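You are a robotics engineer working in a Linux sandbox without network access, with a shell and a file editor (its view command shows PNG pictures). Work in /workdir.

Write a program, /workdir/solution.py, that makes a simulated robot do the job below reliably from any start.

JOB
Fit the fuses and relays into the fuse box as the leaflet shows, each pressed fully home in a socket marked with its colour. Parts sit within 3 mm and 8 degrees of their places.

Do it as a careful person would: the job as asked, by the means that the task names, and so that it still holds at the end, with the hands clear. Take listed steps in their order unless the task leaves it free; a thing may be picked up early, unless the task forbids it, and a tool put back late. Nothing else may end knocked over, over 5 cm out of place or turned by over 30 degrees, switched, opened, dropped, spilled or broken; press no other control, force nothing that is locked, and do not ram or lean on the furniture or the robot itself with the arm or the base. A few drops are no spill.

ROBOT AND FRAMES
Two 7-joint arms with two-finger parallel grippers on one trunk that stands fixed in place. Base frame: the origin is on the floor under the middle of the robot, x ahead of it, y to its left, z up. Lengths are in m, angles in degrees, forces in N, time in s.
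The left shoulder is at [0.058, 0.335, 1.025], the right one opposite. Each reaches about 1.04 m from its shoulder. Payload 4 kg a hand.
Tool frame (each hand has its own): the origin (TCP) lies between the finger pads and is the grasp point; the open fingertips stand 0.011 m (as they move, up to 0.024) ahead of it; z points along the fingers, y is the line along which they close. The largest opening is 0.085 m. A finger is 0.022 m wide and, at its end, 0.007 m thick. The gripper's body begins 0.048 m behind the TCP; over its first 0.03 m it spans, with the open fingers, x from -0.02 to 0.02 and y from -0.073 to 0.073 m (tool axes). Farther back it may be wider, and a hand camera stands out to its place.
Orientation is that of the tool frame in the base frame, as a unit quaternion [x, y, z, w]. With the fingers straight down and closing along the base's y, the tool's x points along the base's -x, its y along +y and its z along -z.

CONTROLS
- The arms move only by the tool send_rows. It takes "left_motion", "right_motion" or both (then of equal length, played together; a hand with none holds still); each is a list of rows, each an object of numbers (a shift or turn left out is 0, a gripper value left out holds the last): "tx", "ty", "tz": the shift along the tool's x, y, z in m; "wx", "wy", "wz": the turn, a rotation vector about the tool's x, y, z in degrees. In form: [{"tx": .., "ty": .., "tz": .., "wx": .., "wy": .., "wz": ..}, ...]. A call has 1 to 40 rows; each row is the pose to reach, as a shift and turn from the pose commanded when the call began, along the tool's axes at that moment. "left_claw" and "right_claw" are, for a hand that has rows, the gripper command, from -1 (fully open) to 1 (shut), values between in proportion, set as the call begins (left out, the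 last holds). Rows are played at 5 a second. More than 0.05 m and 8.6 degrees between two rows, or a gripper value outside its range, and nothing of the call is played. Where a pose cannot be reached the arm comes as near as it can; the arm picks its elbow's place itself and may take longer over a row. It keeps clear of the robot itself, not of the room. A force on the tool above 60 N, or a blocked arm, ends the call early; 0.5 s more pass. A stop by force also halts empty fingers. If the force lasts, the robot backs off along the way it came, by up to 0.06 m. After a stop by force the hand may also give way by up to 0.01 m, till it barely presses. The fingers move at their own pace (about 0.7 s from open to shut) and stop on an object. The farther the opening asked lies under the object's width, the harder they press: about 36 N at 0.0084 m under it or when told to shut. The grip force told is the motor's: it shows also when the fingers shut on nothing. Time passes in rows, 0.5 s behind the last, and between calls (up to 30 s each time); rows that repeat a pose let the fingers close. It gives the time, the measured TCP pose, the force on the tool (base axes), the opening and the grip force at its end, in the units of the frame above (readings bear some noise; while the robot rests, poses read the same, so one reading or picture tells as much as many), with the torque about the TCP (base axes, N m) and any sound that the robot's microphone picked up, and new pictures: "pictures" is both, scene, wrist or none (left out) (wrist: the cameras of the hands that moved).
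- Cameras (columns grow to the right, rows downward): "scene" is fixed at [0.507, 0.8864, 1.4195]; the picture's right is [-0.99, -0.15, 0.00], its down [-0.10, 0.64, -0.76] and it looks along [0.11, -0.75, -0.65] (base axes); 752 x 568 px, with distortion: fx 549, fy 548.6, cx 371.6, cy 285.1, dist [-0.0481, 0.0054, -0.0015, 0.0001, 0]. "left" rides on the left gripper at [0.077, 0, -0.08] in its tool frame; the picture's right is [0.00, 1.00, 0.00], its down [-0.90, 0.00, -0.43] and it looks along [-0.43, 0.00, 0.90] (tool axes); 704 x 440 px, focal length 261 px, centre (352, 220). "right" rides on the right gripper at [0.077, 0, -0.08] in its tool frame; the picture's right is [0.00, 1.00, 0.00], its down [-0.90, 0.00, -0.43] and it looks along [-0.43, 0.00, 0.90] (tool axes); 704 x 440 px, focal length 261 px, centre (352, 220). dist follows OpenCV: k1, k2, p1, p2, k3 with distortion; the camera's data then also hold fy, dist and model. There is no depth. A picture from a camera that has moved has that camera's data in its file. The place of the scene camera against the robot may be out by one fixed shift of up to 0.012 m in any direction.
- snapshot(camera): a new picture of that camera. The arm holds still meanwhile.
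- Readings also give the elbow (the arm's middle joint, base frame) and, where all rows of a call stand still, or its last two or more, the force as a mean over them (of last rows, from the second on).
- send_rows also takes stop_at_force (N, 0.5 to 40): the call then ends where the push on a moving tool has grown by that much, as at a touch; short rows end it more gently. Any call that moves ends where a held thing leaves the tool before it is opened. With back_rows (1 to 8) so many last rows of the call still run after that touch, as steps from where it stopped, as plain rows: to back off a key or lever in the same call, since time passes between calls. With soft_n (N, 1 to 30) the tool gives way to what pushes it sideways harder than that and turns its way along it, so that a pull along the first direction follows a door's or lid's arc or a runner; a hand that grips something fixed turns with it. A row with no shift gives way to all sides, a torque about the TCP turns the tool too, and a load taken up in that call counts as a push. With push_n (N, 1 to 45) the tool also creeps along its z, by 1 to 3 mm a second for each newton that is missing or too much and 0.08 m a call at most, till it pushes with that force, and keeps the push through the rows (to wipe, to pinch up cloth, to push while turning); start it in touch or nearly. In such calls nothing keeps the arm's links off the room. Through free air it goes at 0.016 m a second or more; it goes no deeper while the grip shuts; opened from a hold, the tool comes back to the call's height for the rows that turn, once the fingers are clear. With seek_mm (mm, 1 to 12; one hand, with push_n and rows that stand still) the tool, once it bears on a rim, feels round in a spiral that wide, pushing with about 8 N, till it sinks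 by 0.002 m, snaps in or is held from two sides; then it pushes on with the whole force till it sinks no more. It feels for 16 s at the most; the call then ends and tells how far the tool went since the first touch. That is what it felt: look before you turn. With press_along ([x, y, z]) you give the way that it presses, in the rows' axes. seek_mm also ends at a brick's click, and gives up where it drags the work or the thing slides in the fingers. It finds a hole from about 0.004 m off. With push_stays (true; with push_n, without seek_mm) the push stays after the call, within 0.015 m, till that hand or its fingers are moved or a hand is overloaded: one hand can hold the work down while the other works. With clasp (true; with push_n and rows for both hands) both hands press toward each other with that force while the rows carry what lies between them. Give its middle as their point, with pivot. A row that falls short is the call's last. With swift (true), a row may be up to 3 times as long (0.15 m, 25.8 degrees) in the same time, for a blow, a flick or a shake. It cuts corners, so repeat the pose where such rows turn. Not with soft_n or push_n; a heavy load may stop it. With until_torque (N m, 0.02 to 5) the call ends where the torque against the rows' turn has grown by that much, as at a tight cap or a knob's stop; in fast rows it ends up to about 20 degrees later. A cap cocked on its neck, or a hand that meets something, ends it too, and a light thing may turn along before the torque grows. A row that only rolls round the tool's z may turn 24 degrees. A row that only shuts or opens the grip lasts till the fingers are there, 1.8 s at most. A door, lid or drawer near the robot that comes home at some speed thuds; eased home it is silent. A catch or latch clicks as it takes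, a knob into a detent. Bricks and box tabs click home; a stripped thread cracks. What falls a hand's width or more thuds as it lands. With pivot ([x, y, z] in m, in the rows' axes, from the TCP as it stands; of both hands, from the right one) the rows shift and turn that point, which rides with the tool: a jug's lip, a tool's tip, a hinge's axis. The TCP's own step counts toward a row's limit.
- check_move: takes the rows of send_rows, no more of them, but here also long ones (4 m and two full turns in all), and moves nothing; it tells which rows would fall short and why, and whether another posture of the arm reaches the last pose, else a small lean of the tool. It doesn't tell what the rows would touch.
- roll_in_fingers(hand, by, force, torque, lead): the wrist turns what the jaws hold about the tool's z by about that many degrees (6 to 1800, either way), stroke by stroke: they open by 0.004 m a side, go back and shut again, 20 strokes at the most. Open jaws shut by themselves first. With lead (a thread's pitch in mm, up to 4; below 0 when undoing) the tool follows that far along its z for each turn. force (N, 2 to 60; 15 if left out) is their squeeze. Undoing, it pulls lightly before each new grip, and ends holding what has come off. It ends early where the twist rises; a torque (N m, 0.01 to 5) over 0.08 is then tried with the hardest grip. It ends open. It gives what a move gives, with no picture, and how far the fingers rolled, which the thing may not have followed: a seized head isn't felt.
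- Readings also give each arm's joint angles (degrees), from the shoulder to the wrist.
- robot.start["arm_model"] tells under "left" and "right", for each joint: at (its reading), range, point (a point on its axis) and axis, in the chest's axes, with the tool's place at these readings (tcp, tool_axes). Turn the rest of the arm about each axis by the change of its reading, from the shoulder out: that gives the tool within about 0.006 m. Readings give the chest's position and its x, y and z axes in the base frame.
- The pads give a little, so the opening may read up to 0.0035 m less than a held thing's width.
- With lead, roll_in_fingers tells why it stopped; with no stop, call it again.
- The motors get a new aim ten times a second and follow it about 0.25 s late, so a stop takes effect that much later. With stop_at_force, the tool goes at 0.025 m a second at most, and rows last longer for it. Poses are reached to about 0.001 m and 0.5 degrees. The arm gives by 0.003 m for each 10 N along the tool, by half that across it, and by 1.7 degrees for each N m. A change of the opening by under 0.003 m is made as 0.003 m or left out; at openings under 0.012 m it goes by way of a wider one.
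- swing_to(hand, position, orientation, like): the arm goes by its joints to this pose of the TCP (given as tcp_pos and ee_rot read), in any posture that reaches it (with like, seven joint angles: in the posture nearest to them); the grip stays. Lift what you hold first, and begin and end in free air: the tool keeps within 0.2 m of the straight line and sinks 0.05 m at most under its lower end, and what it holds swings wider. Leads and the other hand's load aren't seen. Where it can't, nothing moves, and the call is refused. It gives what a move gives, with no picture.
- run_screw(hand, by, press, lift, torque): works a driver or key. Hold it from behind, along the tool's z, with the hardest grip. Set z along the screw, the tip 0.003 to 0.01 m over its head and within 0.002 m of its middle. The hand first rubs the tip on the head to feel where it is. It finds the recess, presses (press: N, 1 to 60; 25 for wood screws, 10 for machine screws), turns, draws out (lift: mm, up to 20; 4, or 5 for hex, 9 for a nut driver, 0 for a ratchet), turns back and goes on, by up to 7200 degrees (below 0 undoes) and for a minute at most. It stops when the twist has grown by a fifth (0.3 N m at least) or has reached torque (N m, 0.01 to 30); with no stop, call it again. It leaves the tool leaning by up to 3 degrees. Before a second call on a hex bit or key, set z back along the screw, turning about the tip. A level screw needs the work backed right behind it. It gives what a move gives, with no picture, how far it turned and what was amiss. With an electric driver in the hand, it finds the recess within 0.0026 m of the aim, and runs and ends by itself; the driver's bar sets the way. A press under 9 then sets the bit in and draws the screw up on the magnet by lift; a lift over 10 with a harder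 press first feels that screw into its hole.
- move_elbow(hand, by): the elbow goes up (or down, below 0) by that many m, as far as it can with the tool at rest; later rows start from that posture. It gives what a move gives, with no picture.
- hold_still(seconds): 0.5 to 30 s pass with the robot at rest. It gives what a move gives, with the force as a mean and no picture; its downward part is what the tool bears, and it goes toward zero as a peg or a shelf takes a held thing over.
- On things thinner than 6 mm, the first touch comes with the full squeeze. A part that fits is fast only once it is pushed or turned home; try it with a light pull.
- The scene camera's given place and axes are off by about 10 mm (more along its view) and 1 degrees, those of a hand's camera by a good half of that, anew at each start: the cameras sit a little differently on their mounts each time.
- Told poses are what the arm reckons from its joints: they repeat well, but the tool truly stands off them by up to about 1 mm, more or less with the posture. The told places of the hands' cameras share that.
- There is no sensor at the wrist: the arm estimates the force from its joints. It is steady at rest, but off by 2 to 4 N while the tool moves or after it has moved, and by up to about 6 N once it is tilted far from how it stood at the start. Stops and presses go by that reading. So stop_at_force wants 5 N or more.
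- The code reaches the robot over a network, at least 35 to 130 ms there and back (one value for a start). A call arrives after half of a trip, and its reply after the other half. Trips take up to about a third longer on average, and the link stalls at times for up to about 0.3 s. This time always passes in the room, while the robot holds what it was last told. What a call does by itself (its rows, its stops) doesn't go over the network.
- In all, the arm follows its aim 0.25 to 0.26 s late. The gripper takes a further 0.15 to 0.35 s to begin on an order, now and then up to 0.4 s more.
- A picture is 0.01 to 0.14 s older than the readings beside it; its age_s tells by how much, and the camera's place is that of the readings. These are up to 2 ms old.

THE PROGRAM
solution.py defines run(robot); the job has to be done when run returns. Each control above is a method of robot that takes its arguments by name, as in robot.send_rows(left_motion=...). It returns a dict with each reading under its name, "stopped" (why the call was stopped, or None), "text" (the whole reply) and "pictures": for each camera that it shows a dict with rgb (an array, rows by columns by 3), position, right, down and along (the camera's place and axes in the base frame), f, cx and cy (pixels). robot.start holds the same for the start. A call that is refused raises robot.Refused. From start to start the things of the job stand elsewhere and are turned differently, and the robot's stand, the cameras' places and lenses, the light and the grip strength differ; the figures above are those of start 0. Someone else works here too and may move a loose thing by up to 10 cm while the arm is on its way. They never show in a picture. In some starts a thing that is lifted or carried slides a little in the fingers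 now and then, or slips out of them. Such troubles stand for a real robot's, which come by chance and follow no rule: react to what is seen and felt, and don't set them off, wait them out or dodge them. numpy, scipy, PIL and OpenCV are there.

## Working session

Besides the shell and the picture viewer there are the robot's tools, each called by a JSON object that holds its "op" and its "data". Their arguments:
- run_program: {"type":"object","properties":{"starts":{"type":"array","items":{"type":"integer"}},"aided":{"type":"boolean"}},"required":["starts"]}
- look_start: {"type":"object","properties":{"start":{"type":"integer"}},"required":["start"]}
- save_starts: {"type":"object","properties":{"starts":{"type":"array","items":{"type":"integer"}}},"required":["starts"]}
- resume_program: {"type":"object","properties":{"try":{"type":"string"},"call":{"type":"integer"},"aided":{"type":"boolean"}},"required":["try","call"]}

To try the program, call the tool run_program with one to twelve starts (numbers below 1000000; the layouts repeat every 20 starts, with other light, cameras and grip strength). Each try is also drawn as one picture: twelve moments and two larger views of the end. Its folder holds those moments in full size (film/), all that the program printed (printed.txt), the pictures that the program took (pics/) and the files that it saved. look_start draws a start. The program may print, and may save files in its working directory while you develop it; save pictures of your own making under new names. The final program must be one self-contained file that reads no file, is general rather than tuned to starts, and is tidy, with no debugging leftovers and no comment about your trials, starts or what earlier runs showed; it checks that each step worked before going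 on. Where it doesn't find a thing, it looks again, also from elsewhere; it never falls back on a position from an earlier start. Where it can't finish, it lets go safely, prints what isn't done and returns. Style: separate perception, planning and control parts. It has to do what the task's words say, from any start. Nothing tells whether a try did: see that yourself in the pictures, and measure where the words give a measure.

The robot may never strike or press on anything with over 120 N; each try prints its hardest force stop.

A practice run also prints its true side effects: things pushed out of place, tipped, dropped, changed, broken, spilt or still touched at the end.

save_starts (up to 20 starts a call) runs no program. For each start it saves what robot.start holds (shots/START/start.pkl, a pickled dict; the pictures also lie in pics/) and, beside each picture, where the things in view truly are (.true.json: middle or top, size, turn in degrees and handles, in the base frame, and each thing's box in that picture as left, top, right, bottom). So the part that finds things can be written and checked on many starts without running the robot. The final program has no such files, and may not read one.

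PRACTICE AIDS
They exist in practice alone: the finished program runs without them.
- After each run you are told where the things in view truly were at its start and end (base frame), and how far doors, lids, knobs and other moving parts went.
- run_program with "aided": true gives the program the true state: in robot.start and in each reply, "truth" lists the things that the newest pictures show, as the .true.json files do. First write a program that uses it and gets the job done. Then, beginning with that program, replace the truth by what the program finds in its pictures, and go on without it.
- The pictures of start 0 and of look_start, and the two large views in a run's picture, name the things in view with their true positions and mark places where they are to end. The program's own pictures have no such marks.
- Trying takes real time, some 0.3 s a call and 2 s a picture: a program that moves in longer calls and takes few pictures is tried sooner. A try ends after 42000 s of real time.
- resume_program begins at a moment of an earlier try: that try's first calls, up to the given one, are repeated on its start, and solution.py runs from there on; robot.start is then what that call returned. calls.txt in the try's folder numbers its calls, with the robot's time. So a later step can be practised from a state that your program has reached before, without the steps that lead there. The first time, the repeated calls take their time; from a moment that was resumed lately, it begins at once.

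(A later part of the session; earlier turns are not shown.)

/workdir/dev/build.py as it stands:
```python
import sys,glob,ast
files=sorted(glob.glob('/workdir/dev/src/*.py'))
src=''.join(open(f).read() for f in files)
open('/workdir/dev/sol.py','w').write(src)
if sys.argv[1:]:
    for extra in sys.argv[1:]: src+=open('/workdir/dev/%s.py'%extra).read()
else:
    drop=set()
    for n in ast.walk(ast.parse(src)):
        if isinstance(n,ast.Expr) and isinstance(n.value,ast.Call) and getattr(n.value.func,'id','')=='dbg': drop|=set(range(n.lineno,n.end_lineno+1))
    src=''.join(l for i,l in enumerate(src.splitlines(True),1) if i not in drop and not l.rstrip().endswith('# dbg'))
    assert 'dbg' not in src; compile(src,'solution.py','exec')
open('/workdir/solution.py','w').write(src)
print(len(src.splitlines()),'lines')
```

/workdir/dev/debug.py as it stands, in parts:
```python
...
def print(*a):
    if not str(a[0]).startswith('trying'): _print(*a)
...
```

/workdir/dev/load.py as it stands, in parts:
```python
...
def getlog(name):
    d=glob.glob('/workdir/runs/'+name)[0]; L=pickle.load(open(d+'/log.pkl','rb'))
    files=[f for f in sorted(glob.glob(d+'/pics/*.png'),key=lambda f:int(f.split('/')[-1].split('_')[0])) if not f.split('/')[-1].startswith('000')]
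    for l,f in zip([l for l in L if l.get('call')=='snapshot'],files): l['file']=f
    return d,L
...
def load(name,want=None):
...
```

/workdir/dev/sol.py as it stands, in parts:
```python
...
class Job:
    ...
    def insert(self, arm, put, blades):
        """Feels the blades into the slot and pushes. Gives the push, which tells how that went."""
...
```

```bash
cd /workdir && export OMP_NUM_THREADS=1 OPENBLAS_NUM_THREADS=1; cat dev/bite.py | head -40; cat dev/shuts.py | head -40; cat dev/show.py | head -30; python3 - <<'EOF'
import sys; sys.path.insert(0,'/workdir/dev')
from load import *
def show(name,a,b):
    d,L=getlog(name); print(name)
    for l in L:
        if a<=l['n']<=b and l.get('call')=='send_rows':
            r=l['reply']; args={k:(len(v) if isinstance(v,list) and k.endswith('motion') else v) for k,v in l['args'].items()}
            h='left' if any('left' in str(k) or v=='left' for k,v in args.items()) else 'right'
            print(l['n'],args,np.array(r.get(h+'_tcp_pos',[0]))*1e3,r.get(h+'_wrist_force'),r.get(h+'_opening'),r.get(h+'_grasp_force'),str(r.get('stopped'))[:160],r.get('heard'))
        elif a<=l['n']<=b and l.get('tag') in('hover',): print('hover',(l['frame'][:3,3]*1e3),l['frame'][:3,:3].round(2).tolist(),l['share'])
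        elif a<=l['n']<=b and l.get('tag') in('plan',): print('plan',(l['pick'][:3,3]*1e3),l['pick'][:3,:3].round(2).tolist())
        elif a<=l['n']<=b and l.get('tag') in('parts',): print('parts',[(p[4],(p[1][:3,3]*1e3).round(),p[1][2,:3].round(2).tolist()) for p in l['parts']])
show('024_start516',1326,1353); show('024_start503',922,954); show('024_start514',1127,1156)
EOF
```

```text
"""true overlap of the pads on the part at each take, against the outcome"""
import sys; sys.path.insert(0,'/workdir/dev')
from load import *
KN={k.name:k for k in KINDS}; T=Terrain()
def events(pat):
  for d in sorted(glob.glob('/workdir/runs/'+pat)):
    name=d.split('/')[-1]
    try: L=getlog(name)[1]
    except Exception: continue
    cal={}; ch={h:Chain(L[0]['reply'],h,np.eye(4)) for h in HANDS}
    def tool(l,h):
      r=l['reply']; return cal[h].tool(pose(Rotation.from_quat(r[h+'_ee_rot']).as_matrix(),r[h+'_tcp_pos']),ch[h].leverage(np.radians(r[h+'_joint angles'])))
    for i,l in enumerate(L):
        t=l.get('tag')
        if t=='learn': c=cal[l['hand']]=Calibration(l['guessed']); c.state=l['state']
        if t=='plan': plan=l
        if t=='hover': hov=l
        if t=='lowered': lowc=[c for c in L[i-2:i] if 'call' in c][-1]; tl=tool(lowc,plan['hand'])
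        if t=='shut':
            c=[c for c in L[i-5:i] if 'call' in c and c['n']>lowc['n']]; h=plan['hand']; k=KN[hov['kind']]
            fr=k.twin_near(hov['frame'],hov['old']); w=l['width']; g=inverse(fr)@raised(tl,-0.0008)
            S=skin([k.body,*k.blades],k.half[2]/3.5); cl=(inverse(fr)@hov['frame']@np.eye(4))[:3,:3]; P=apply(inverse(g),S)
            pick=fr@inverse(hov['old'])@plan['pick']; y=S@(inverse(fr)@pick)[:3,1]
            cov=[];bite=[]
            for F in(P[y>y.max()-.0005],P[y<y.min()+.0005]):
                m=np.minimum(0.011-np.abs(F[:,0]),fingertip_z(w)-F[:,2]); cov.append(np.clip(m/0.0015,0,1).mean()); bite.append(m.max()*1e3)
            rise=(c[-1]['reply'][h+'_tcp_pos'][2]-lowc['reply'][h+'_tcp_pos'][2])*1e3
            gap=T.clearance(tl[None],grip_clouds(w,w)[0])[0]*1e3
            yield dict(name=name[1:].replace('_start',':'),n=l['n'],kind=k.name,what=plan['what'],flat=abs(fr[2,2])>0.98,tilt=lean(tl),skew=np.degrees(np.arctan2(abs(g[0,1]),abs(g[1,1]))),gap=gap,rise=rise,w=l['opening']*1e3,width=w*1e3,cov=min(cov),bite=min(bite),bad=rise>2.4 or l['opening']<min(w,2*k.half[1])-0.002)
def line(e): return '%s@%d %s %s tilt %.0f skew %.0f gap %.1f rise %.1f w %.1f/%.1f cov %.2f bite %.1f %s'%(e['name'],e['n'],e['kind'][:5],e['what'],e['tilt'],e['skew'],e['gap'],e['rise'],e['w'],e['width'],e['cov'],e['bite'],'BAD'*bool(e['bad']))
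if __name__=='__main__':
    E=[e for p in sys.argv[1:] for e in events(p)]; pickle.dump(E,open('/tmp/bite.pkl','wb'))
    for kind in('fuse','large fuse'):
      for sk in(0,1):
        G=sorted([e for e in E if e['kind']==kind and e['flat'] and (e['skew']>10)==sk],key=lambda e:e['bite'])
        print('==',kind,'skew' if sk else 'square',len(G),'bite pct',np.percentile([e['bite'] for e in G],[5,25,50,75]).round(1),'cov',np.percentile([e['cov'] for e in G],[5,25,50,75]).round(2).tolist())
        print('  by bite:',' '.join('%.1f%s'%(e['bite'],'X'*bool(e['bad'])) for e in G[:45]))
        for e in G:
            if e['bad']: print('  ',line(e))
"""all shut events: geometry and outcome"""
import sys; sys.path.insert(0,'/workdir/dev')
from load import *
KN={k.name:k for k in KINDS}
def events(pat):
  for d in sorted(glob.glob('/workdir/runs/'+pat)):
    name=d.split('/')[-1]
    try: L=getlog(name)[1]
    except Exception: continue
    for i,l in enumerate(L):
        t=l.get('tag')
        if t=='plan': plan=l
        if t=='hover': hov=l
        if t=='lowered': low=l; lowc=[c for c in L[i-2:i] if 'call' in c][-1]
        if t=='shut':
            c=[c for c in L[i-5:i] if 'call' in c and c['n']>lowc['n']]; h=plan['hand']; k=KN[hov['kind']]
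            fr=k.twin_near(hov['frame'],hov['old']); pick=fr@inverse(hov['old'])@plan['pick']; grip=inverse(fr)@pick
            rise=(c[-1]['reply'][h+'_tcp_pos'][2]-lowc['reply'][h+'_tcp_pos'][2])*1e3
            F=np.array(c[-1]['reply'][h+'_wrist_force'])-lowc['reply'][h+'_wrist_force']
            w=l['width']; cor=apply(pick,grip_clouds(w,w)[0]); gz=(cor[:,2]-ground_z(cor)).min()
            gap=(max(gz,0.0014) if name[:3]>='020' else gz)*1e3+low['off'][2]
            yield dict(name=name[1:].replace('_start',':'),n=l['n'],kind=k.name,what=plan['what'],flat=abs(fr[2,2])>0.98,tilt=lean(pick),skew=np.degrees(np.arctan2(abs(grip[0,1]),abs(grip[1,1]))),gap=gap,rise=rise,F=F,w=l['opening']*1e3,width=w*1e3,stop=[x['reply']['stopped'] for x in c if x['reply']['stopped']],grip=grip,ahead=np.degrees(np.arctan2(-abs(grip[2,2]),grip[0,2])))
def line(e): return '%s@%d %s %s flat%d tilt %.0f skew %.0f gap %.1f rise %.1f Fz %.1f w %.1f/%.1f %s'%(e['name'],e['n'],e['kind'][:5],e['what'],e['flat'],e['tilt'],e['skew'],e['gap'],e['rise'],e['F'][2],e['w'],e['width'],e['stop'][0][-75:-48] if e['stop'] else '')
if __name__=='__main__':
    E=[e for p in sys.argv[1:] for e in events(p)]; pickle.dump(E,open('/tmp/shuts.pkl','wb'))
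    print(len(E))
    for e in E:
        if abs(e['rise'])>1.0 or e['stop'] or e['skew']>3 or abs(e['w']-e['width'])>1.5: print(line(e))
import sys,pickle,numpy as np,glob
np.set_printoptions(suppress=True,linewidth=200,precision=1)
d=glob.glob('/workdir/runs/'+sys.argv[1])[0]
a=int(sys.argv[2]) if len(sys.argv)>2 else 0; b=int(sys.argv[3]) if len(sys.argv)>3 else 1e9
def short(v):
    if isinstance(v,np.ndarray) and v.shape==(4,4): return 'T'+str(v[:3,3]*1e3)
    if isinstance(v,float): return round(v,4)
    return str(v)[:160]
for l in pickle.load(open(d+'/log.pkl','rb')):
    if not a<=l['n']<=b: continue
    if 'call' not in l: print('   #',l['tag'],{k:short(v) for k,v in l.items() if k not in('tag','n')}); continue
    r=l['reply']; A=l['args']; h='left' if 'left_motion' in A or A.get('hand')=='left' else 'right'
    if l['call']=='check_move': print(l['n'],'check',h,len(A[h+'_motion']),r['text'][:200])
    elif l['call']=='snapshot': print(l['n'],'snap',A['camera'])
    else: print(l['n'],l['call'][:5],h[0],len(A.get(h+'_motion',[])),'t',r['clock'],np.array(r[h+'_tcp_pos'])*1e3,'F',np.array(r[h+'_wrist_force']),'w %.1f'%(r[h+'_opening']*1e3),'q',np.round(r[h+'_joint angles']).astype(int),{k:(round(v,2) if isinstance(v,float) else v) for k,v in A.items() if 'motion' not in k},r['stopped'] or '',r.get('heard',''))
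024_start516
plan [ 69.7 330.1 -11.5] [[-0.13, 0.99, 0.0], [0.99, 0.13, -0.0], [-0.0, 0.0, -1.0]]
1328 {'left_motion': 9, 'left_claw': 0.3669402110199296} [704.2 392.3 811.3] [-0.2, 0.3, 0.7] 0.0269 0.0 None None
1331 {'left_motion': 4, 'left_claw': 0.3669402110199296} [758.3 399.6 811.4] [0.9, 1.7, 1.9] 0.0269 0.1 None None
hover [ 69.1 331.4 -36.5] [[-0.14, -0.99, -0.0], [0.99, -0.14, 0.0], [-0.0, -0.0, 1.0]] 0.7401162932135714
1333 {'left_motion': 3, 'left_claw': 0.3669402110199296} [758.5 398.9 793.8] [1.4, 1.6, 3.8] 0.0269 0.0 None None
1334 {'left_motion': 6, 'stop_at_force': 10} [758.7 398.7 772.2] [0.8, 1.3, 1.4] 0.0269 0.1 None None
1335 {'left_motion': 3, 'left_claw': 0.6483001172332943} [759.1 399.5 774.3] [1.2, 1.2, 3.8] 0.0149 0.1 None None
1336 {'left_motion': 3, 'left_claw': 0.3669402110199296} [759.2 399.3 772.3] [0.6, 0.3, 0.0] 0.0269 0.0 None None
1337 {'left_motion': 4} [758.8 399.7 812.6] [1.6, 0.9, 0.3] 0.0269 0.0 None None
1338 {'right_motion': 4} [637.8  73.2 887.5] [0.4, -2.1, 0.5] 0.0852 0.0 None None
1340 {'left_motion': 15, 'left_claw': 0.9062133645955451} [720.4 470.1 818.9] [-0.1, 1.6, 2.8] 0.0036 0.0 None None
1343 {'left_motion': 4, 'left_claw': 0.9062133645955451} [656.  419.4 819.3] [0.9, 3.8, 1.8] 0.0036 0.0 None None
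1346 {'left_motion': 4, 'left_claw': 0.9062133645955451} [685.2 342.4 819.5] [0.8, 2.9, 2.1] 0.0036 0.0 None None
1349 {'left_motion': 4, 'left_claw': 0.9062133645955451} [743.9 346.1 819.3] [0.2, 1.8, 1.0] 0.0036 0.0 None None
1352 {'left_motion': 4, 'left_claw': 0.9062133645955451} [745.  425.5 818.9] [0.8, 0.2, 1.7] 0.0036 0.0 None None
parts [('red', array([ 71., 332., -36.]), [0.0, -0.0, 1.0])]
024_start503
plan [-175.7  201.4  -20.4] [[0.99, 0.13, -0.0], [0.13, -0.99, 0.0], [-0.0, -0.0, -1.0]]
924 {'left_motion': 14, 'left_claw': 0.22849982011947634} [519.5 115.8 802. ] [-2.9, 1.8, -1.7] 0.0327 0.1 None None
927 {'left_motion': 4, 'left_claw': 0.22849982011947634} [512.  170.6 802.1] [0.3, 0.6, 0.8] 0.0327 0.1 None None
hover [-171.8  200.1  -41.5] [[-0.59, -0.81, 0.0], [0.81, -0.59, -0.0], [0.0, 0.0, 1.0]] 0.7433216497461493
929 {'left_motion': 3, 'left_claw': 0.22849982011947634} [511.7 170.3 784.2] [-0.9, 1.3, -1.0] 0.0327 0.1 None None
930 {'left_motion': 6, 'stop_at_force': 10} [511.6 170.5 764.4] [-0.5, 0.8, -1.2] 0.0327 0.0 None None
931 {'left_motion': 3, 'left_claw': 0.6483001172332943} [512.4 170.7 768. ] [-0.7, 2.1, 2.9] 0.0149 0.2 stopped in row 2 (left hand): the force on the tool passed its limit at 60 N (the readings are from after the stop); the commanded pose is now the measured one None
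932 {'left_motion': 3, 'left_claw': 0.22849982011947634} [512.3 170.8 768.3] [-1.0, 2.3, -0.7] 0.0327 0.1 None None
933 {'left_motion': 4} [512.1 171.  806. ] [-1.1, 1.2, -1.0] 0.0327 0.0 None None
934 {'right_motion': 4} [ 639.6 -136.4  889.5] [-2.6, -3.1, -2.3] 0.0851 0.1 None None
936 {'left_motion': 6, 'left_claw': 0.9062133645955451} [463.4 236.5 818.1] [1.3, 0.4, -0.7] 0.0036 0.0 None None
939 {'right_motion': 13} [ 420.1 -500.4  979.3] [-1.1, 0.3, -0.6] 0.0851 0.0 None None
941 {'left_motion': 7} [463.6 236.8 962.8] [-0.8, 0.5, 0.1] 0.0036 0.1 None None
944 {'left_motion': 6, 'left_claw': 0.9062133645955451} [411.5 172.8 819.1] [-0.2, 2.0, 0.4] 0.0036 0.1 None None
947 {'left_motion': 4, 'left_claw': 0.9062133645955451} [456.3 102.3 817.4] [0.0, 2.7, 0.4] 0.0036 0.0 None None
950 {'left_motion': 8, 'left_claw': 0.9062133645955451} [536.8 124.  819.4] [0.2, 0.5, 0.8] 0.0036 0.1 None None
953 {'left_motion': 4, 'left_claw': 0.9062133645955451} [540.1 206.2 818.8] [-2.2, 1.7, 1.2] 0.0036 0.0 None None
parts [('yellow', array([-169.,  204.,  -41.]), [0.0, -0.0, 1.0]), ('tan', array([-124.,  140.,  -36.]), [-0.0, 0.0, 1.0]), ('blue', array([-138.,  317.,  -36.]), [-0.0, -0.0, 1.0]), ('red', array([ 70., 302., -36.]), [-0.0, -0.0, 1.0])]
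plan [-174.1  207.2  -20.1] [[1.0, -0.07, 0.0], [-0.07, -1.0, 0.0], [0.0, -0.0, -1.0]]
024_start514
plan [ 74.1 166.7 -14. ] [[0.67, 0.74, 0.12], [0.72, -0.68, 0.13], [0.17, 0.0, -0.98]]
1129 {'left_motion': 11, 'left_claw': 0.2172301654256259} [722.8 173.3 809.3] [0.1, 0.0, -1.4] 0.034 0.0 None None
1132 {'left_motion': 6, 'left_claw': 0.2172301654256259} [762.6 136.5 808.2] [0.9, 0.3, -0.4] 0.0336 0.1 None None
hover [ 68.  162.6 -36.5] [[1.0, -0.04, -0.0], [0.04, 1.0, 0.0], [0.0, -0.0, 1.0]] 0.7535080614408016
1134 {'left_motion': 3, 'left_claw': 0.2172301654256259} [761.6 135.4 792. ] [0.4, 0.3, -0.8] 0.0336 0.1 None None
1135 {'left_motion': 6, 'stop_at_force': 10} [762.2 135.  769.7] [1.5, 1.3, 0.1] 0.0336 0.1 None None
1136 {'left_motion': 3, 'left_claw': 0.6483001172332943} [762.3 134.4 770.9] [0.1, 0.5, 2.2] 0.0148 0.0 None None
1137 {'left_motion': 3, 'left_claw': 0.2172301654256259} [762.  134.5 769.5] [1.3, -0.4, 2.2] 0.0336 0.1 None None
1138 {'left_motion': 4} [762.5 135.1 809.4] [1.6, 0.9, -0.9] 0.0336 0.0 None None
1139 {'right_motion': 4} [639.2 -27.1 886.2] [-1.1, -1.0, -1.8] 0.0848 0.1 None None
1141 {'right_motion': 14} [ 419.6 -500.8  977.9] [-0.4, 1.1, -1.8] 0.0848 0.1 None None
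1143 {'left_motion': 10, 'left_claw': 0.9062133645955451} [689.4  70.3 878.6] [1.0, 1.0, -0.8] 0.0036 0.1 None None
1146 {'left_motion': 4, 'left_claw': 0.9062133645955451} [744.2  82.2 882.9] [1.9, 0.4, -1.3] 0.0036 0.1 None None
1149 {'left_motion': 6, 'left_claw': 0.9062133645955451} [743.7 163.2 818.6] [-0.5, 1.5, -0.6] 0.0036 0.2 None None
1152 {'left_motion': 4, 'left_claw': 0.9062133645955451} [711.8 200.7 818.7] [-0.4, 0.5, -1.6] 0.0036 0.1 None None
1155 {'left_motion': 4, 'left_claw': 0.9062133645955451} [652.9 144.1 819.4] [1.2, 1.1, -0.9] 0.0036 0.1 None None
parts [('red', array([ 67., 173., -36.]), [-0.0, 0.0, 1.0])]
plan [ 55.6 183.8 -17.6] [[0.37, -0.68, 0.63], [-0.34, -0.73, -0.59], [0.87, -0.0, -0.5]]
```

```bash
cd /workdir && export OMP_NUM_THREADS=1 OPENBLAS_NUM_THREADS=1; python3 dev/bite.py '02[01234]_*' > /tmp/bite.txt; python3 - <<'EOF'
import pickle,numpy as np
E=pickle.load(open('/tmp/bite.pkl','rb'))
for kind in('fuse','large fuse'):
  for sk in (0,1):
    G=[e for e in E if e['kind']==kind and e['flat'] and (e['skew']>10)==sk]
    print(kind,'skew' if sk else 'square')
    for lo,hi in((0,3),(3,8),(8,15),(15,25),(25,40),(40,70)):
        g=[e for e in G if lo<=e['tilt']<hi]
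        if g: print('  lean',lo,hi,'n',len(g),'bad',sum(e['bad'] for e in g),'bite',np.percentile([e['bite'] for e in g],[5,50,95]).round(1),'gap',np.percentile([e['gap'] for e in g],[5,50,95]).round(1),'rise',np.percentile([e['rise'] for e in g],[5,50,95]).round(1))
G=sorted([e for e in E if e['kind']=='fuse' and e['flat'] and e['tilt']<15],key=lambda e:e['gap'])
print(' '.join('%.1f/%.1f%s'%(e['gap'],e['rise'],'X'*bool(e['bad'])) for e in G))
EOF
grep BAD /tmp/bite.txt
```

```text
fuse square
  lean 0 3 n 178 bad 11 bite [2.4 4.3 5.1] gap [0.5 1.4 3.1] rise [-0.2  0.1  1.1]
  lean 3 8 n 15 bad 3 bite [1.3 3.5 4.8] gap [-0.3  1.2  4.3] rise [-0.4  0.1  1.8]
  lean 8 15 n 8 bad 0 bite [3.  3.7 4.2] gap [0.6 1.3 1.7] rise [-0.2  0.1  1. ]
  lean 15 25 n 24 bad 0 bite [2.9 3.3 3.8] gap [0.5 1.4 2. ] rise [-0.2  0.1  0.5]
  lean 25 40 n 13 bad 0 bite [2.7 3.1 3.7] gap [0.6 1.3 1.9] rise [-0.3  0.   0.6]
  lean 40 70 n 444 bad 0 bite [2.7 3.3 3.7] gap [0.5 1.1 1.9] rise [-0.2  0.1  0.4]
fuse skew
  lean 0 3 n 63 bad 5 bite [1.8 2.6 3.4] gap [0.1 0.9 1.7] rise [-0.2  0.3  3.4]
  lean 3 8 n 5 bad 4 bite [1.8 2.2 3.2] gap [-0.5 -0.3  0.7] rise [0.3 0.8 1.4]
  lean 8 15 n 14 bad 4 bite [2.2 2.6 3.2] gap [-0.6  0.3  1. ] rise [0.1 0.5 3.9]
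  lean 15 25 n 8 bad 4 bite [1.3 2.  2.4] gap [0.3 0.9 1.7] rise [0.4 2.  4.6]
  lean 25 40 n 1 bad 0 bite [0.5 0.5 0.5] gap [1.8 1.8 1.8] rise [0.2 0.2 0.2]
  lean 40 70 n 3 bad 1 bite [1.8 2.  2.5] gap [-0.2  0.1  0.6] rise [0.3 0.8 3. ]
large fuse square
  lean 0 3 n 24 bad 0 bite [6.4 8.4 9. ] gap [0.6 1.2 1.9] rise [-0.1  0.1  0.4]
  lean 3 8 n 26 bad 0 bite [6.4 7.4 8.1] gap [0.8 1.5 2.1] rise [-0.1  0.2  0.9]
  lean 8 15 n 16 bad 0 bite [5.6 6.4 7.4] gap [0.8 1.8 2.4] rise [-0.1  0.   0.6]
  lean 15 25 n 11 bad 0 bite [5.7 6.4 6.8] gap [0.7 1.3 2.3] rise [-0.1  0.   0.4]
  lean 25 40 n 6 bad 0 bite [5.6 5.9 6.2] gap [0.6 1.2 1.7] rise [-0.1  0.   0.5]
  lean 40 70 n 169 bad 0 bite [5.2 5.9 6.5] gap [0.5 1.3 2.2] rise [-0.2  0.1  1.1]
large fuse skew
  lean 0 3 n 29 bad 0 bite [2.7 3.8 4.7] gap [0.6 1.3 2. ] rise [-0.1  0.2  0.9]
  lean 3 8 n 1 bad 0 bite [2.7 2.7 2.7] gap [1.2 1.2 1.2] rise [-0.1 -0.1 -0.1]
  lean 8 15 n 9 bad 1 bite [1.9 2.8 3.2] gap [0.5 0.8 1.7] rise [0.  0.3 4.2]
  lean 15 25 n 5 bad 0 bite [2.1 2.6 3.1] gap [0.4 0.7 0.8] rise [0.1 0.2 0.5]
  lean 40 70 n 1 bad 0 bite [1.5 1.5 1.5] gap [1.4 1.4 1.4] rise [-0.1 -0.1 -0.1]
-0.8/0.4 -0.7/3.7X -0.7/0.4 -0.6/3.1X -0.5/0.1 -0.5/1.0X -0.5/1.5 -0.4/0.2 -0.3/-0.1 -0.3/0.5X -0.2/0.1 -0.0/0.8 0.0/0.2X 0.1/0.9 0.1/0.1 0.1/0.8 0.2/0.9 0.2/1.2X 0.2/0.8 0.2/0.7 0.3/1.4 0.3/0.8 0.3/0.5 0.3/0.9 0.3/0.4 0.3/0.4 0.4/0.4 0.4/0.5 0.4/1.0 0.4/0.4 0.4/0.4 0.4/0.3 0.4/0.4 0.4/0.2 0.4/2.5X 0.5/0.5 0.5/0.1 0.5/0.3 0.5/0.5 0.5/0.2 0.5/0.5 0.5/0.5 0.5/1.0 0.5/0.6 0.6/0.0 0.6/0.4 0.6/0.0 0.6/0.5 0.6/0.9 0.6/0.1 0.6/0.4 0.6/0.3 0.6/0.4 0.6/0.4 0.6/-0.1 0.6/1.6 0.7/0.1 0.7/0.4 0.7/0.4 0.7/0.0 0.7/0.1 0.7/0.2 0.7/0.3 0.8/0.0 0.8/0.0 0.8/0.2 0.8/1.2 0.8/0.5 0.8/0.1 0.8/0.2 0.8/0.1 0.8/4.4X 0.8/0.0 0.9/1.0 0.9/0.0 0.9/-0.1 0.9/0.2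 0.9/0.0 0.9/-0.2 0.9/0.2 0.9/0.8X 0.9/0.3 0.9/-0.2 0.9/0.0 0.9/0.2 0.9/0.3 0.9/0.4 1.0/-0.1 1.0/3.0X 1.0/0.2 1.0/0.0 1.0/0.3 1.0/0.2 1.0/0.2 1.0/-0.2 1.0/0.3 1.0/0.0 1.0/0.2 1.0/0.3 1.0/0.3 1.1/0.3 1.1/0.1 1.1/0.9 1.1/0.4 1.1/0.2 1.1/0.2 1.1/0.1 1.1/0.1 1.1/0.0 1.1/0.1 1.1/0.1 1.1/-0.1 1.1/0.3 1.1/0.4 1.1/0.1 1.1/0.1 1.1/0.2 1.1/-0.1 1.2/-0.2 1.2/0.1 1.2/0.1 1.2/1.1 1.2/0.1 1.2/0.2 1.2/0.2 1.2/0.0 1.2/0.4 1.2/0.2 1.2/-0.2 1.2/0.1 1.2/0.0 1.2/-0.1 1.2/-0.3 1.2/-0.1 1.2/-0.4 1.2/0.3 1.2/0.3 1.2/0.2 1.2/0.4 1.3/0.8 1.3/-0.1 1.3/0.1 1.3/0.1 1.3/0.1 1.3/0.3 1.3/0.7 1.3/0.0 1.3/0.3 1.3/0.1 1.3/-0.1 1.3/-0.2 1.3/0.4 1.3/0.2 1.3/0.0 1.3/0.2 1.3/5.4X 1.3/0.1 1.4/0.1 1.4/-0.1 1.4/0.1 1.4/0.8 1.4/0.1 1.4/0.0 1.4/0.0 1.4/-0.1 1.4/0.0 1.4/0.3 1.4/0.2 1.4/0.1 1.4/0.1 1.4/0.1 1.4/0.0 1.4/0.7 1.4/-0.1 1.4/0.1 1.4/0.1 1.4/-0.4 1.4/0.0 1.4/0.0 1.4/0.0 1.4/0.1 1.4/0.2 1.4/0.2 1.5/0.1 1.5/-0.1 1.5/-0.3 1.5/0.0 1.5/0.4X 1.5/0.5 1.5/-0.1 1.5/0.2 1.5/0.8 1.5/0.0 1.5/0.1X 1.5/0.1 1.5/-0.4 1.5/0.1 1.5/0.2 1.5/-0.1 1.5/-0.2 1.6/0.3 1.6/0.0 1.6/0.1 1.6/0.0 1.6/-0.1 1.6/1.0 1.6/0.1 1.6/0.1 1.6/0.2 1.6/0.0X 1.6/-0.1 1.6/0.1 1.6/0.0 1.6/0.1 1.6/0.7 1.6/0.1 1.6/-0.2 1.6/0.3 1.6/0.1 1.7/0.2 1.7/0.2 1.7/-0.1 1.7/-0.2 1.7/0.0 1.7/0.2 1.7/-0.2 1.7/0.2 1.7/0.9 1.7/-0.5 1.7/0.1 1.7/0.0 1.7/-0.1 1.7/-0.1 1.7/0.0 1.7/-0.3 1.8/0.0 1.8/0.0 1.8/-0.1 1.8/0.1 1.8/-0.1 1.8/8.4X 1.8/0.1 1.8/1.2 1.9/-0.3 1.9/0.3 1.9/0.4 1.9/-0.1 1.9/3.6X 1.9/0.1 1.9/-0.1 1.9/-0.1 1.9/0.0 1.9/-0.1 2.0/-0.3 2.0/0.0 2.0/0.4 2.0/0.0 2.0/0.1 2.1/-0.1 2.1/0.0 2.2/0.2 2.3/0.0 2.3/0.1 2.3/-0.1 2.3/-0.1 2.4/1.3X 2.6/-0.1 2.7/0.1 2.7/0.1 2.9/2.5X 3.0/0.0 3.0/0.2 3.3/-0.1 3.5/2.1X 3.8/1.9X 4.0/0.1 4.1/1.1X 4.2/1.3X 4.3/1.1X 4.6/0.5X 4.8/0.5X 5.0/0.2X 5.5/-0.2X
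   20:216@972 fuse move tilt 0 skew 0 gap 5.5 rise -0.2 w 0.0/19.0 cov 0.01 bite 0.2 BAD
   20:207@881 fuse move tilt 6 skew 0 gap 4.8 rise 0.5 w 0.0/19.0 cov 0.02 bite 0.8 BAD
   20:207@751 fuse move tilt 0 skew 0 gap 5.0 rise 0.2 w 0.0/19.0 cov 0.07 bite 0.8 BAD
   20:216@999 fuse move tilt 0 skew 0 gap 4.6 rise 0.5 w 0.0/19.0 cov 0.10 bite 1.0 BAD
   20:207@855 fuse move tilt 0 skew 0 gap 4.3 rise 1.1 w 0.0/19.0 cov 0.16 bite 1.4 BAD
   20:208@784 fuse move tilt 0 skew 0 gap 4.2 rise 1.3 w 0.0/19.0 cov 0.18 bite 1.5 BAD
   20:200@956 fuse move tilt 0 skew 0 gap 4.1 rise 1.1 w 0.0/19.0 cov 0.21 bite 1.6 BAD
   21:300@907 fuse move tilt 0 skew 0 gap 3.8 rise 1.9 w 14.9/19.0 cov 0.24 bite 1.9 BAD
   24:516@1335 fuse move tilt 0 skew 0 gap 3.5 rise 2.1 w 14.9/19.0 cov 0.32 bite 2.2 BAD
   23:515@1040 fuse move tilt 5 skew 0 gap 2.4 rise 1.3 w 14.7/19.0 cov 0.23 bite 2.6 BAD
   20:207@829 fuse move tilt 0 skew 0 gap 2.9 rise 2.5 w 0.0/19.0 cov 0.43 bite 2.8 BAD
   23:515@1068 fuse move tilt 5 skew 0 gap 1.0 rise 3.0 w 14.7/19.0 cov 0.40 bite 3.9 BAD
   21:310@722 fuse move tilt 0 skew 0 gap 1.5 rise 0.1 w 14.7/19.0 cov 0.34 bite 4.1 BAD
   22:413@697 fuse move tilt 0 skew 0 gap 1.6 rise 0.0 w 14.7/19.0 cov 0.45 bite 4.1 BAD
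   20:202@126 fuse move tilt 20 skew 45 gap 1.8 rise 3.6 w 0.0/25.4 cov 0.49 bite 1.3 BAD
   20:207@129 fuse move tilt 20 skew 45 gap 1.6 rise 3.0 w 0.0/25.4 cov 0.48 bite 1.6 BAD
   20:214@936 fuse move tilt 10 skew 45 gap 1.3 rise 5.4 w 0.0/25.4 cov 0.63 bite 1.7 BAD
   23:501@1545 fuse move tilt 4 skew 60 gap 0.9 rise 0.8 w 15.2/24.9 cov 0.61 bite 1.7 BAD
   24:503@931 fuse move tilt 0 skew 60 gap 1.9 rise 3.6 w 14.9/24.9 cov 0.60 bite 1.8 BAD
   20:200@984 fuse move tilt 0 skew 75 gap 1.8 rise 8.4 w 5.1/22.7 cov 0.62 bite 1.9 BAD
   20:207@103 fuse move tilt 20 skew 45 gap 1.1 rise 4.4 w 0.0/25.4 cov 0.58 bite 1.9 BAD
   23:501@1018 fuse move tilt 5 skew 60 gap 0.0 rise 0.2 w 14.8/24.9 cov 0.67 bite 2.0 BAD
   20:202@809 fuse move tilt 0 skew 60 gap 1.5 rise 0.4 w 4.7/24.9 cov 0.68 bite 2.2 BAD
   23:501@1044 fuse move tilt 4 skew 75 gap -0.3 rise 0.5 w 15.2/22.7 cov 0.69 bite 2.2 BAD
   20:202@152 fuse move tilt 20 skew 45 gap 0.8 rise 4.7 w 0.0/25.4 cov 0.62 bite 2.3 BAD
   23:518@614 fuse move tilt 8 skew 60 gap 0.4 rise 2.5 w 14.8/24.9 cov 0.88 bite 2.5 BAD
   23:501@1074 fuse move tilt 5 skew 90 gap -0.5 rise 1.0 w 13.6/19.0 cov 0.74 bite 2.5 BAD
   21:310@783 fuse move tilt 40 skew 45 gap 0.1 rise 3.3 w 16.0/25.4 cov 0.56 bite 2.6 BAD
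   24:514@1136 fuse move tilt 10 skew 45 gap 0.2 rise 1.2 w 14.8/25.4 cov 0.82 bite 2.7 BAD
   20:216@643 fuse move tilt 0 skew 75 gap 0.8 rise 4.4 w 0.0/22.7 cov 0.80 bite 2.9 BAD
   24:502@767 fuse move tilt 10 skew 60 gap -0.6 rise 3.1 w 14.8/24.9 cov 0.72 bite 3.1 BAD
   23:501@858 fuse move tilt 3 skew 60 gap -0.7 rise 3.7 w 15.2/24.9 cov 0.90 bite 3.4 BAD
   20:207@439 large move tilt 10 skew 75 gap 0.8 rise 6.7 w 22.4/39.6 cov 0.82 bite 1.9 BAD
```

```bash
cd /workdir && python3 dev/build.py && python3 dev/lint.py; grep -n -i -E "dbg|stress|pickle|open\(|truth|import |print\(" solution.py; grep -n "#" solution.py | grep -v "# ====" | head -40; md5sum solution.py; cp solution.py dev/final_025.py
```

```text
2387 lines
9:import itertools
10:from dataclasses import dataclass
11:from functools import cached_property, lru_cache
13:import cv2
14:import numpy as np
15:from scipy.ndimage import gaussian_filter
16:from scipy.optimize import least_squares, linear_sum_assignment
17:from scipy.spatial.transform import Rotation
2356:                print(f"trying again: {hitch}")
2379:                print(f"not done: {socket}")
20:# Models: poses, parts, the box on its tray, the gripper
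336:# Perception: pictures, the box, the cameras' mounts
599:# Perception: the parts
1089:# Planning: reach, clearance, routes
1360:# Planning: grips, and where to take and put a part
1676:# Control: one arm
1933:# Control: the job
1975:    # ---- finding things
2072:    # ---- taking, laying down and drawing out
2152:    # ---- fitting
2251:    # ---- choosing and recovering
2531bf6ab32399889955eeb0cc1c68bb  solution.py
```

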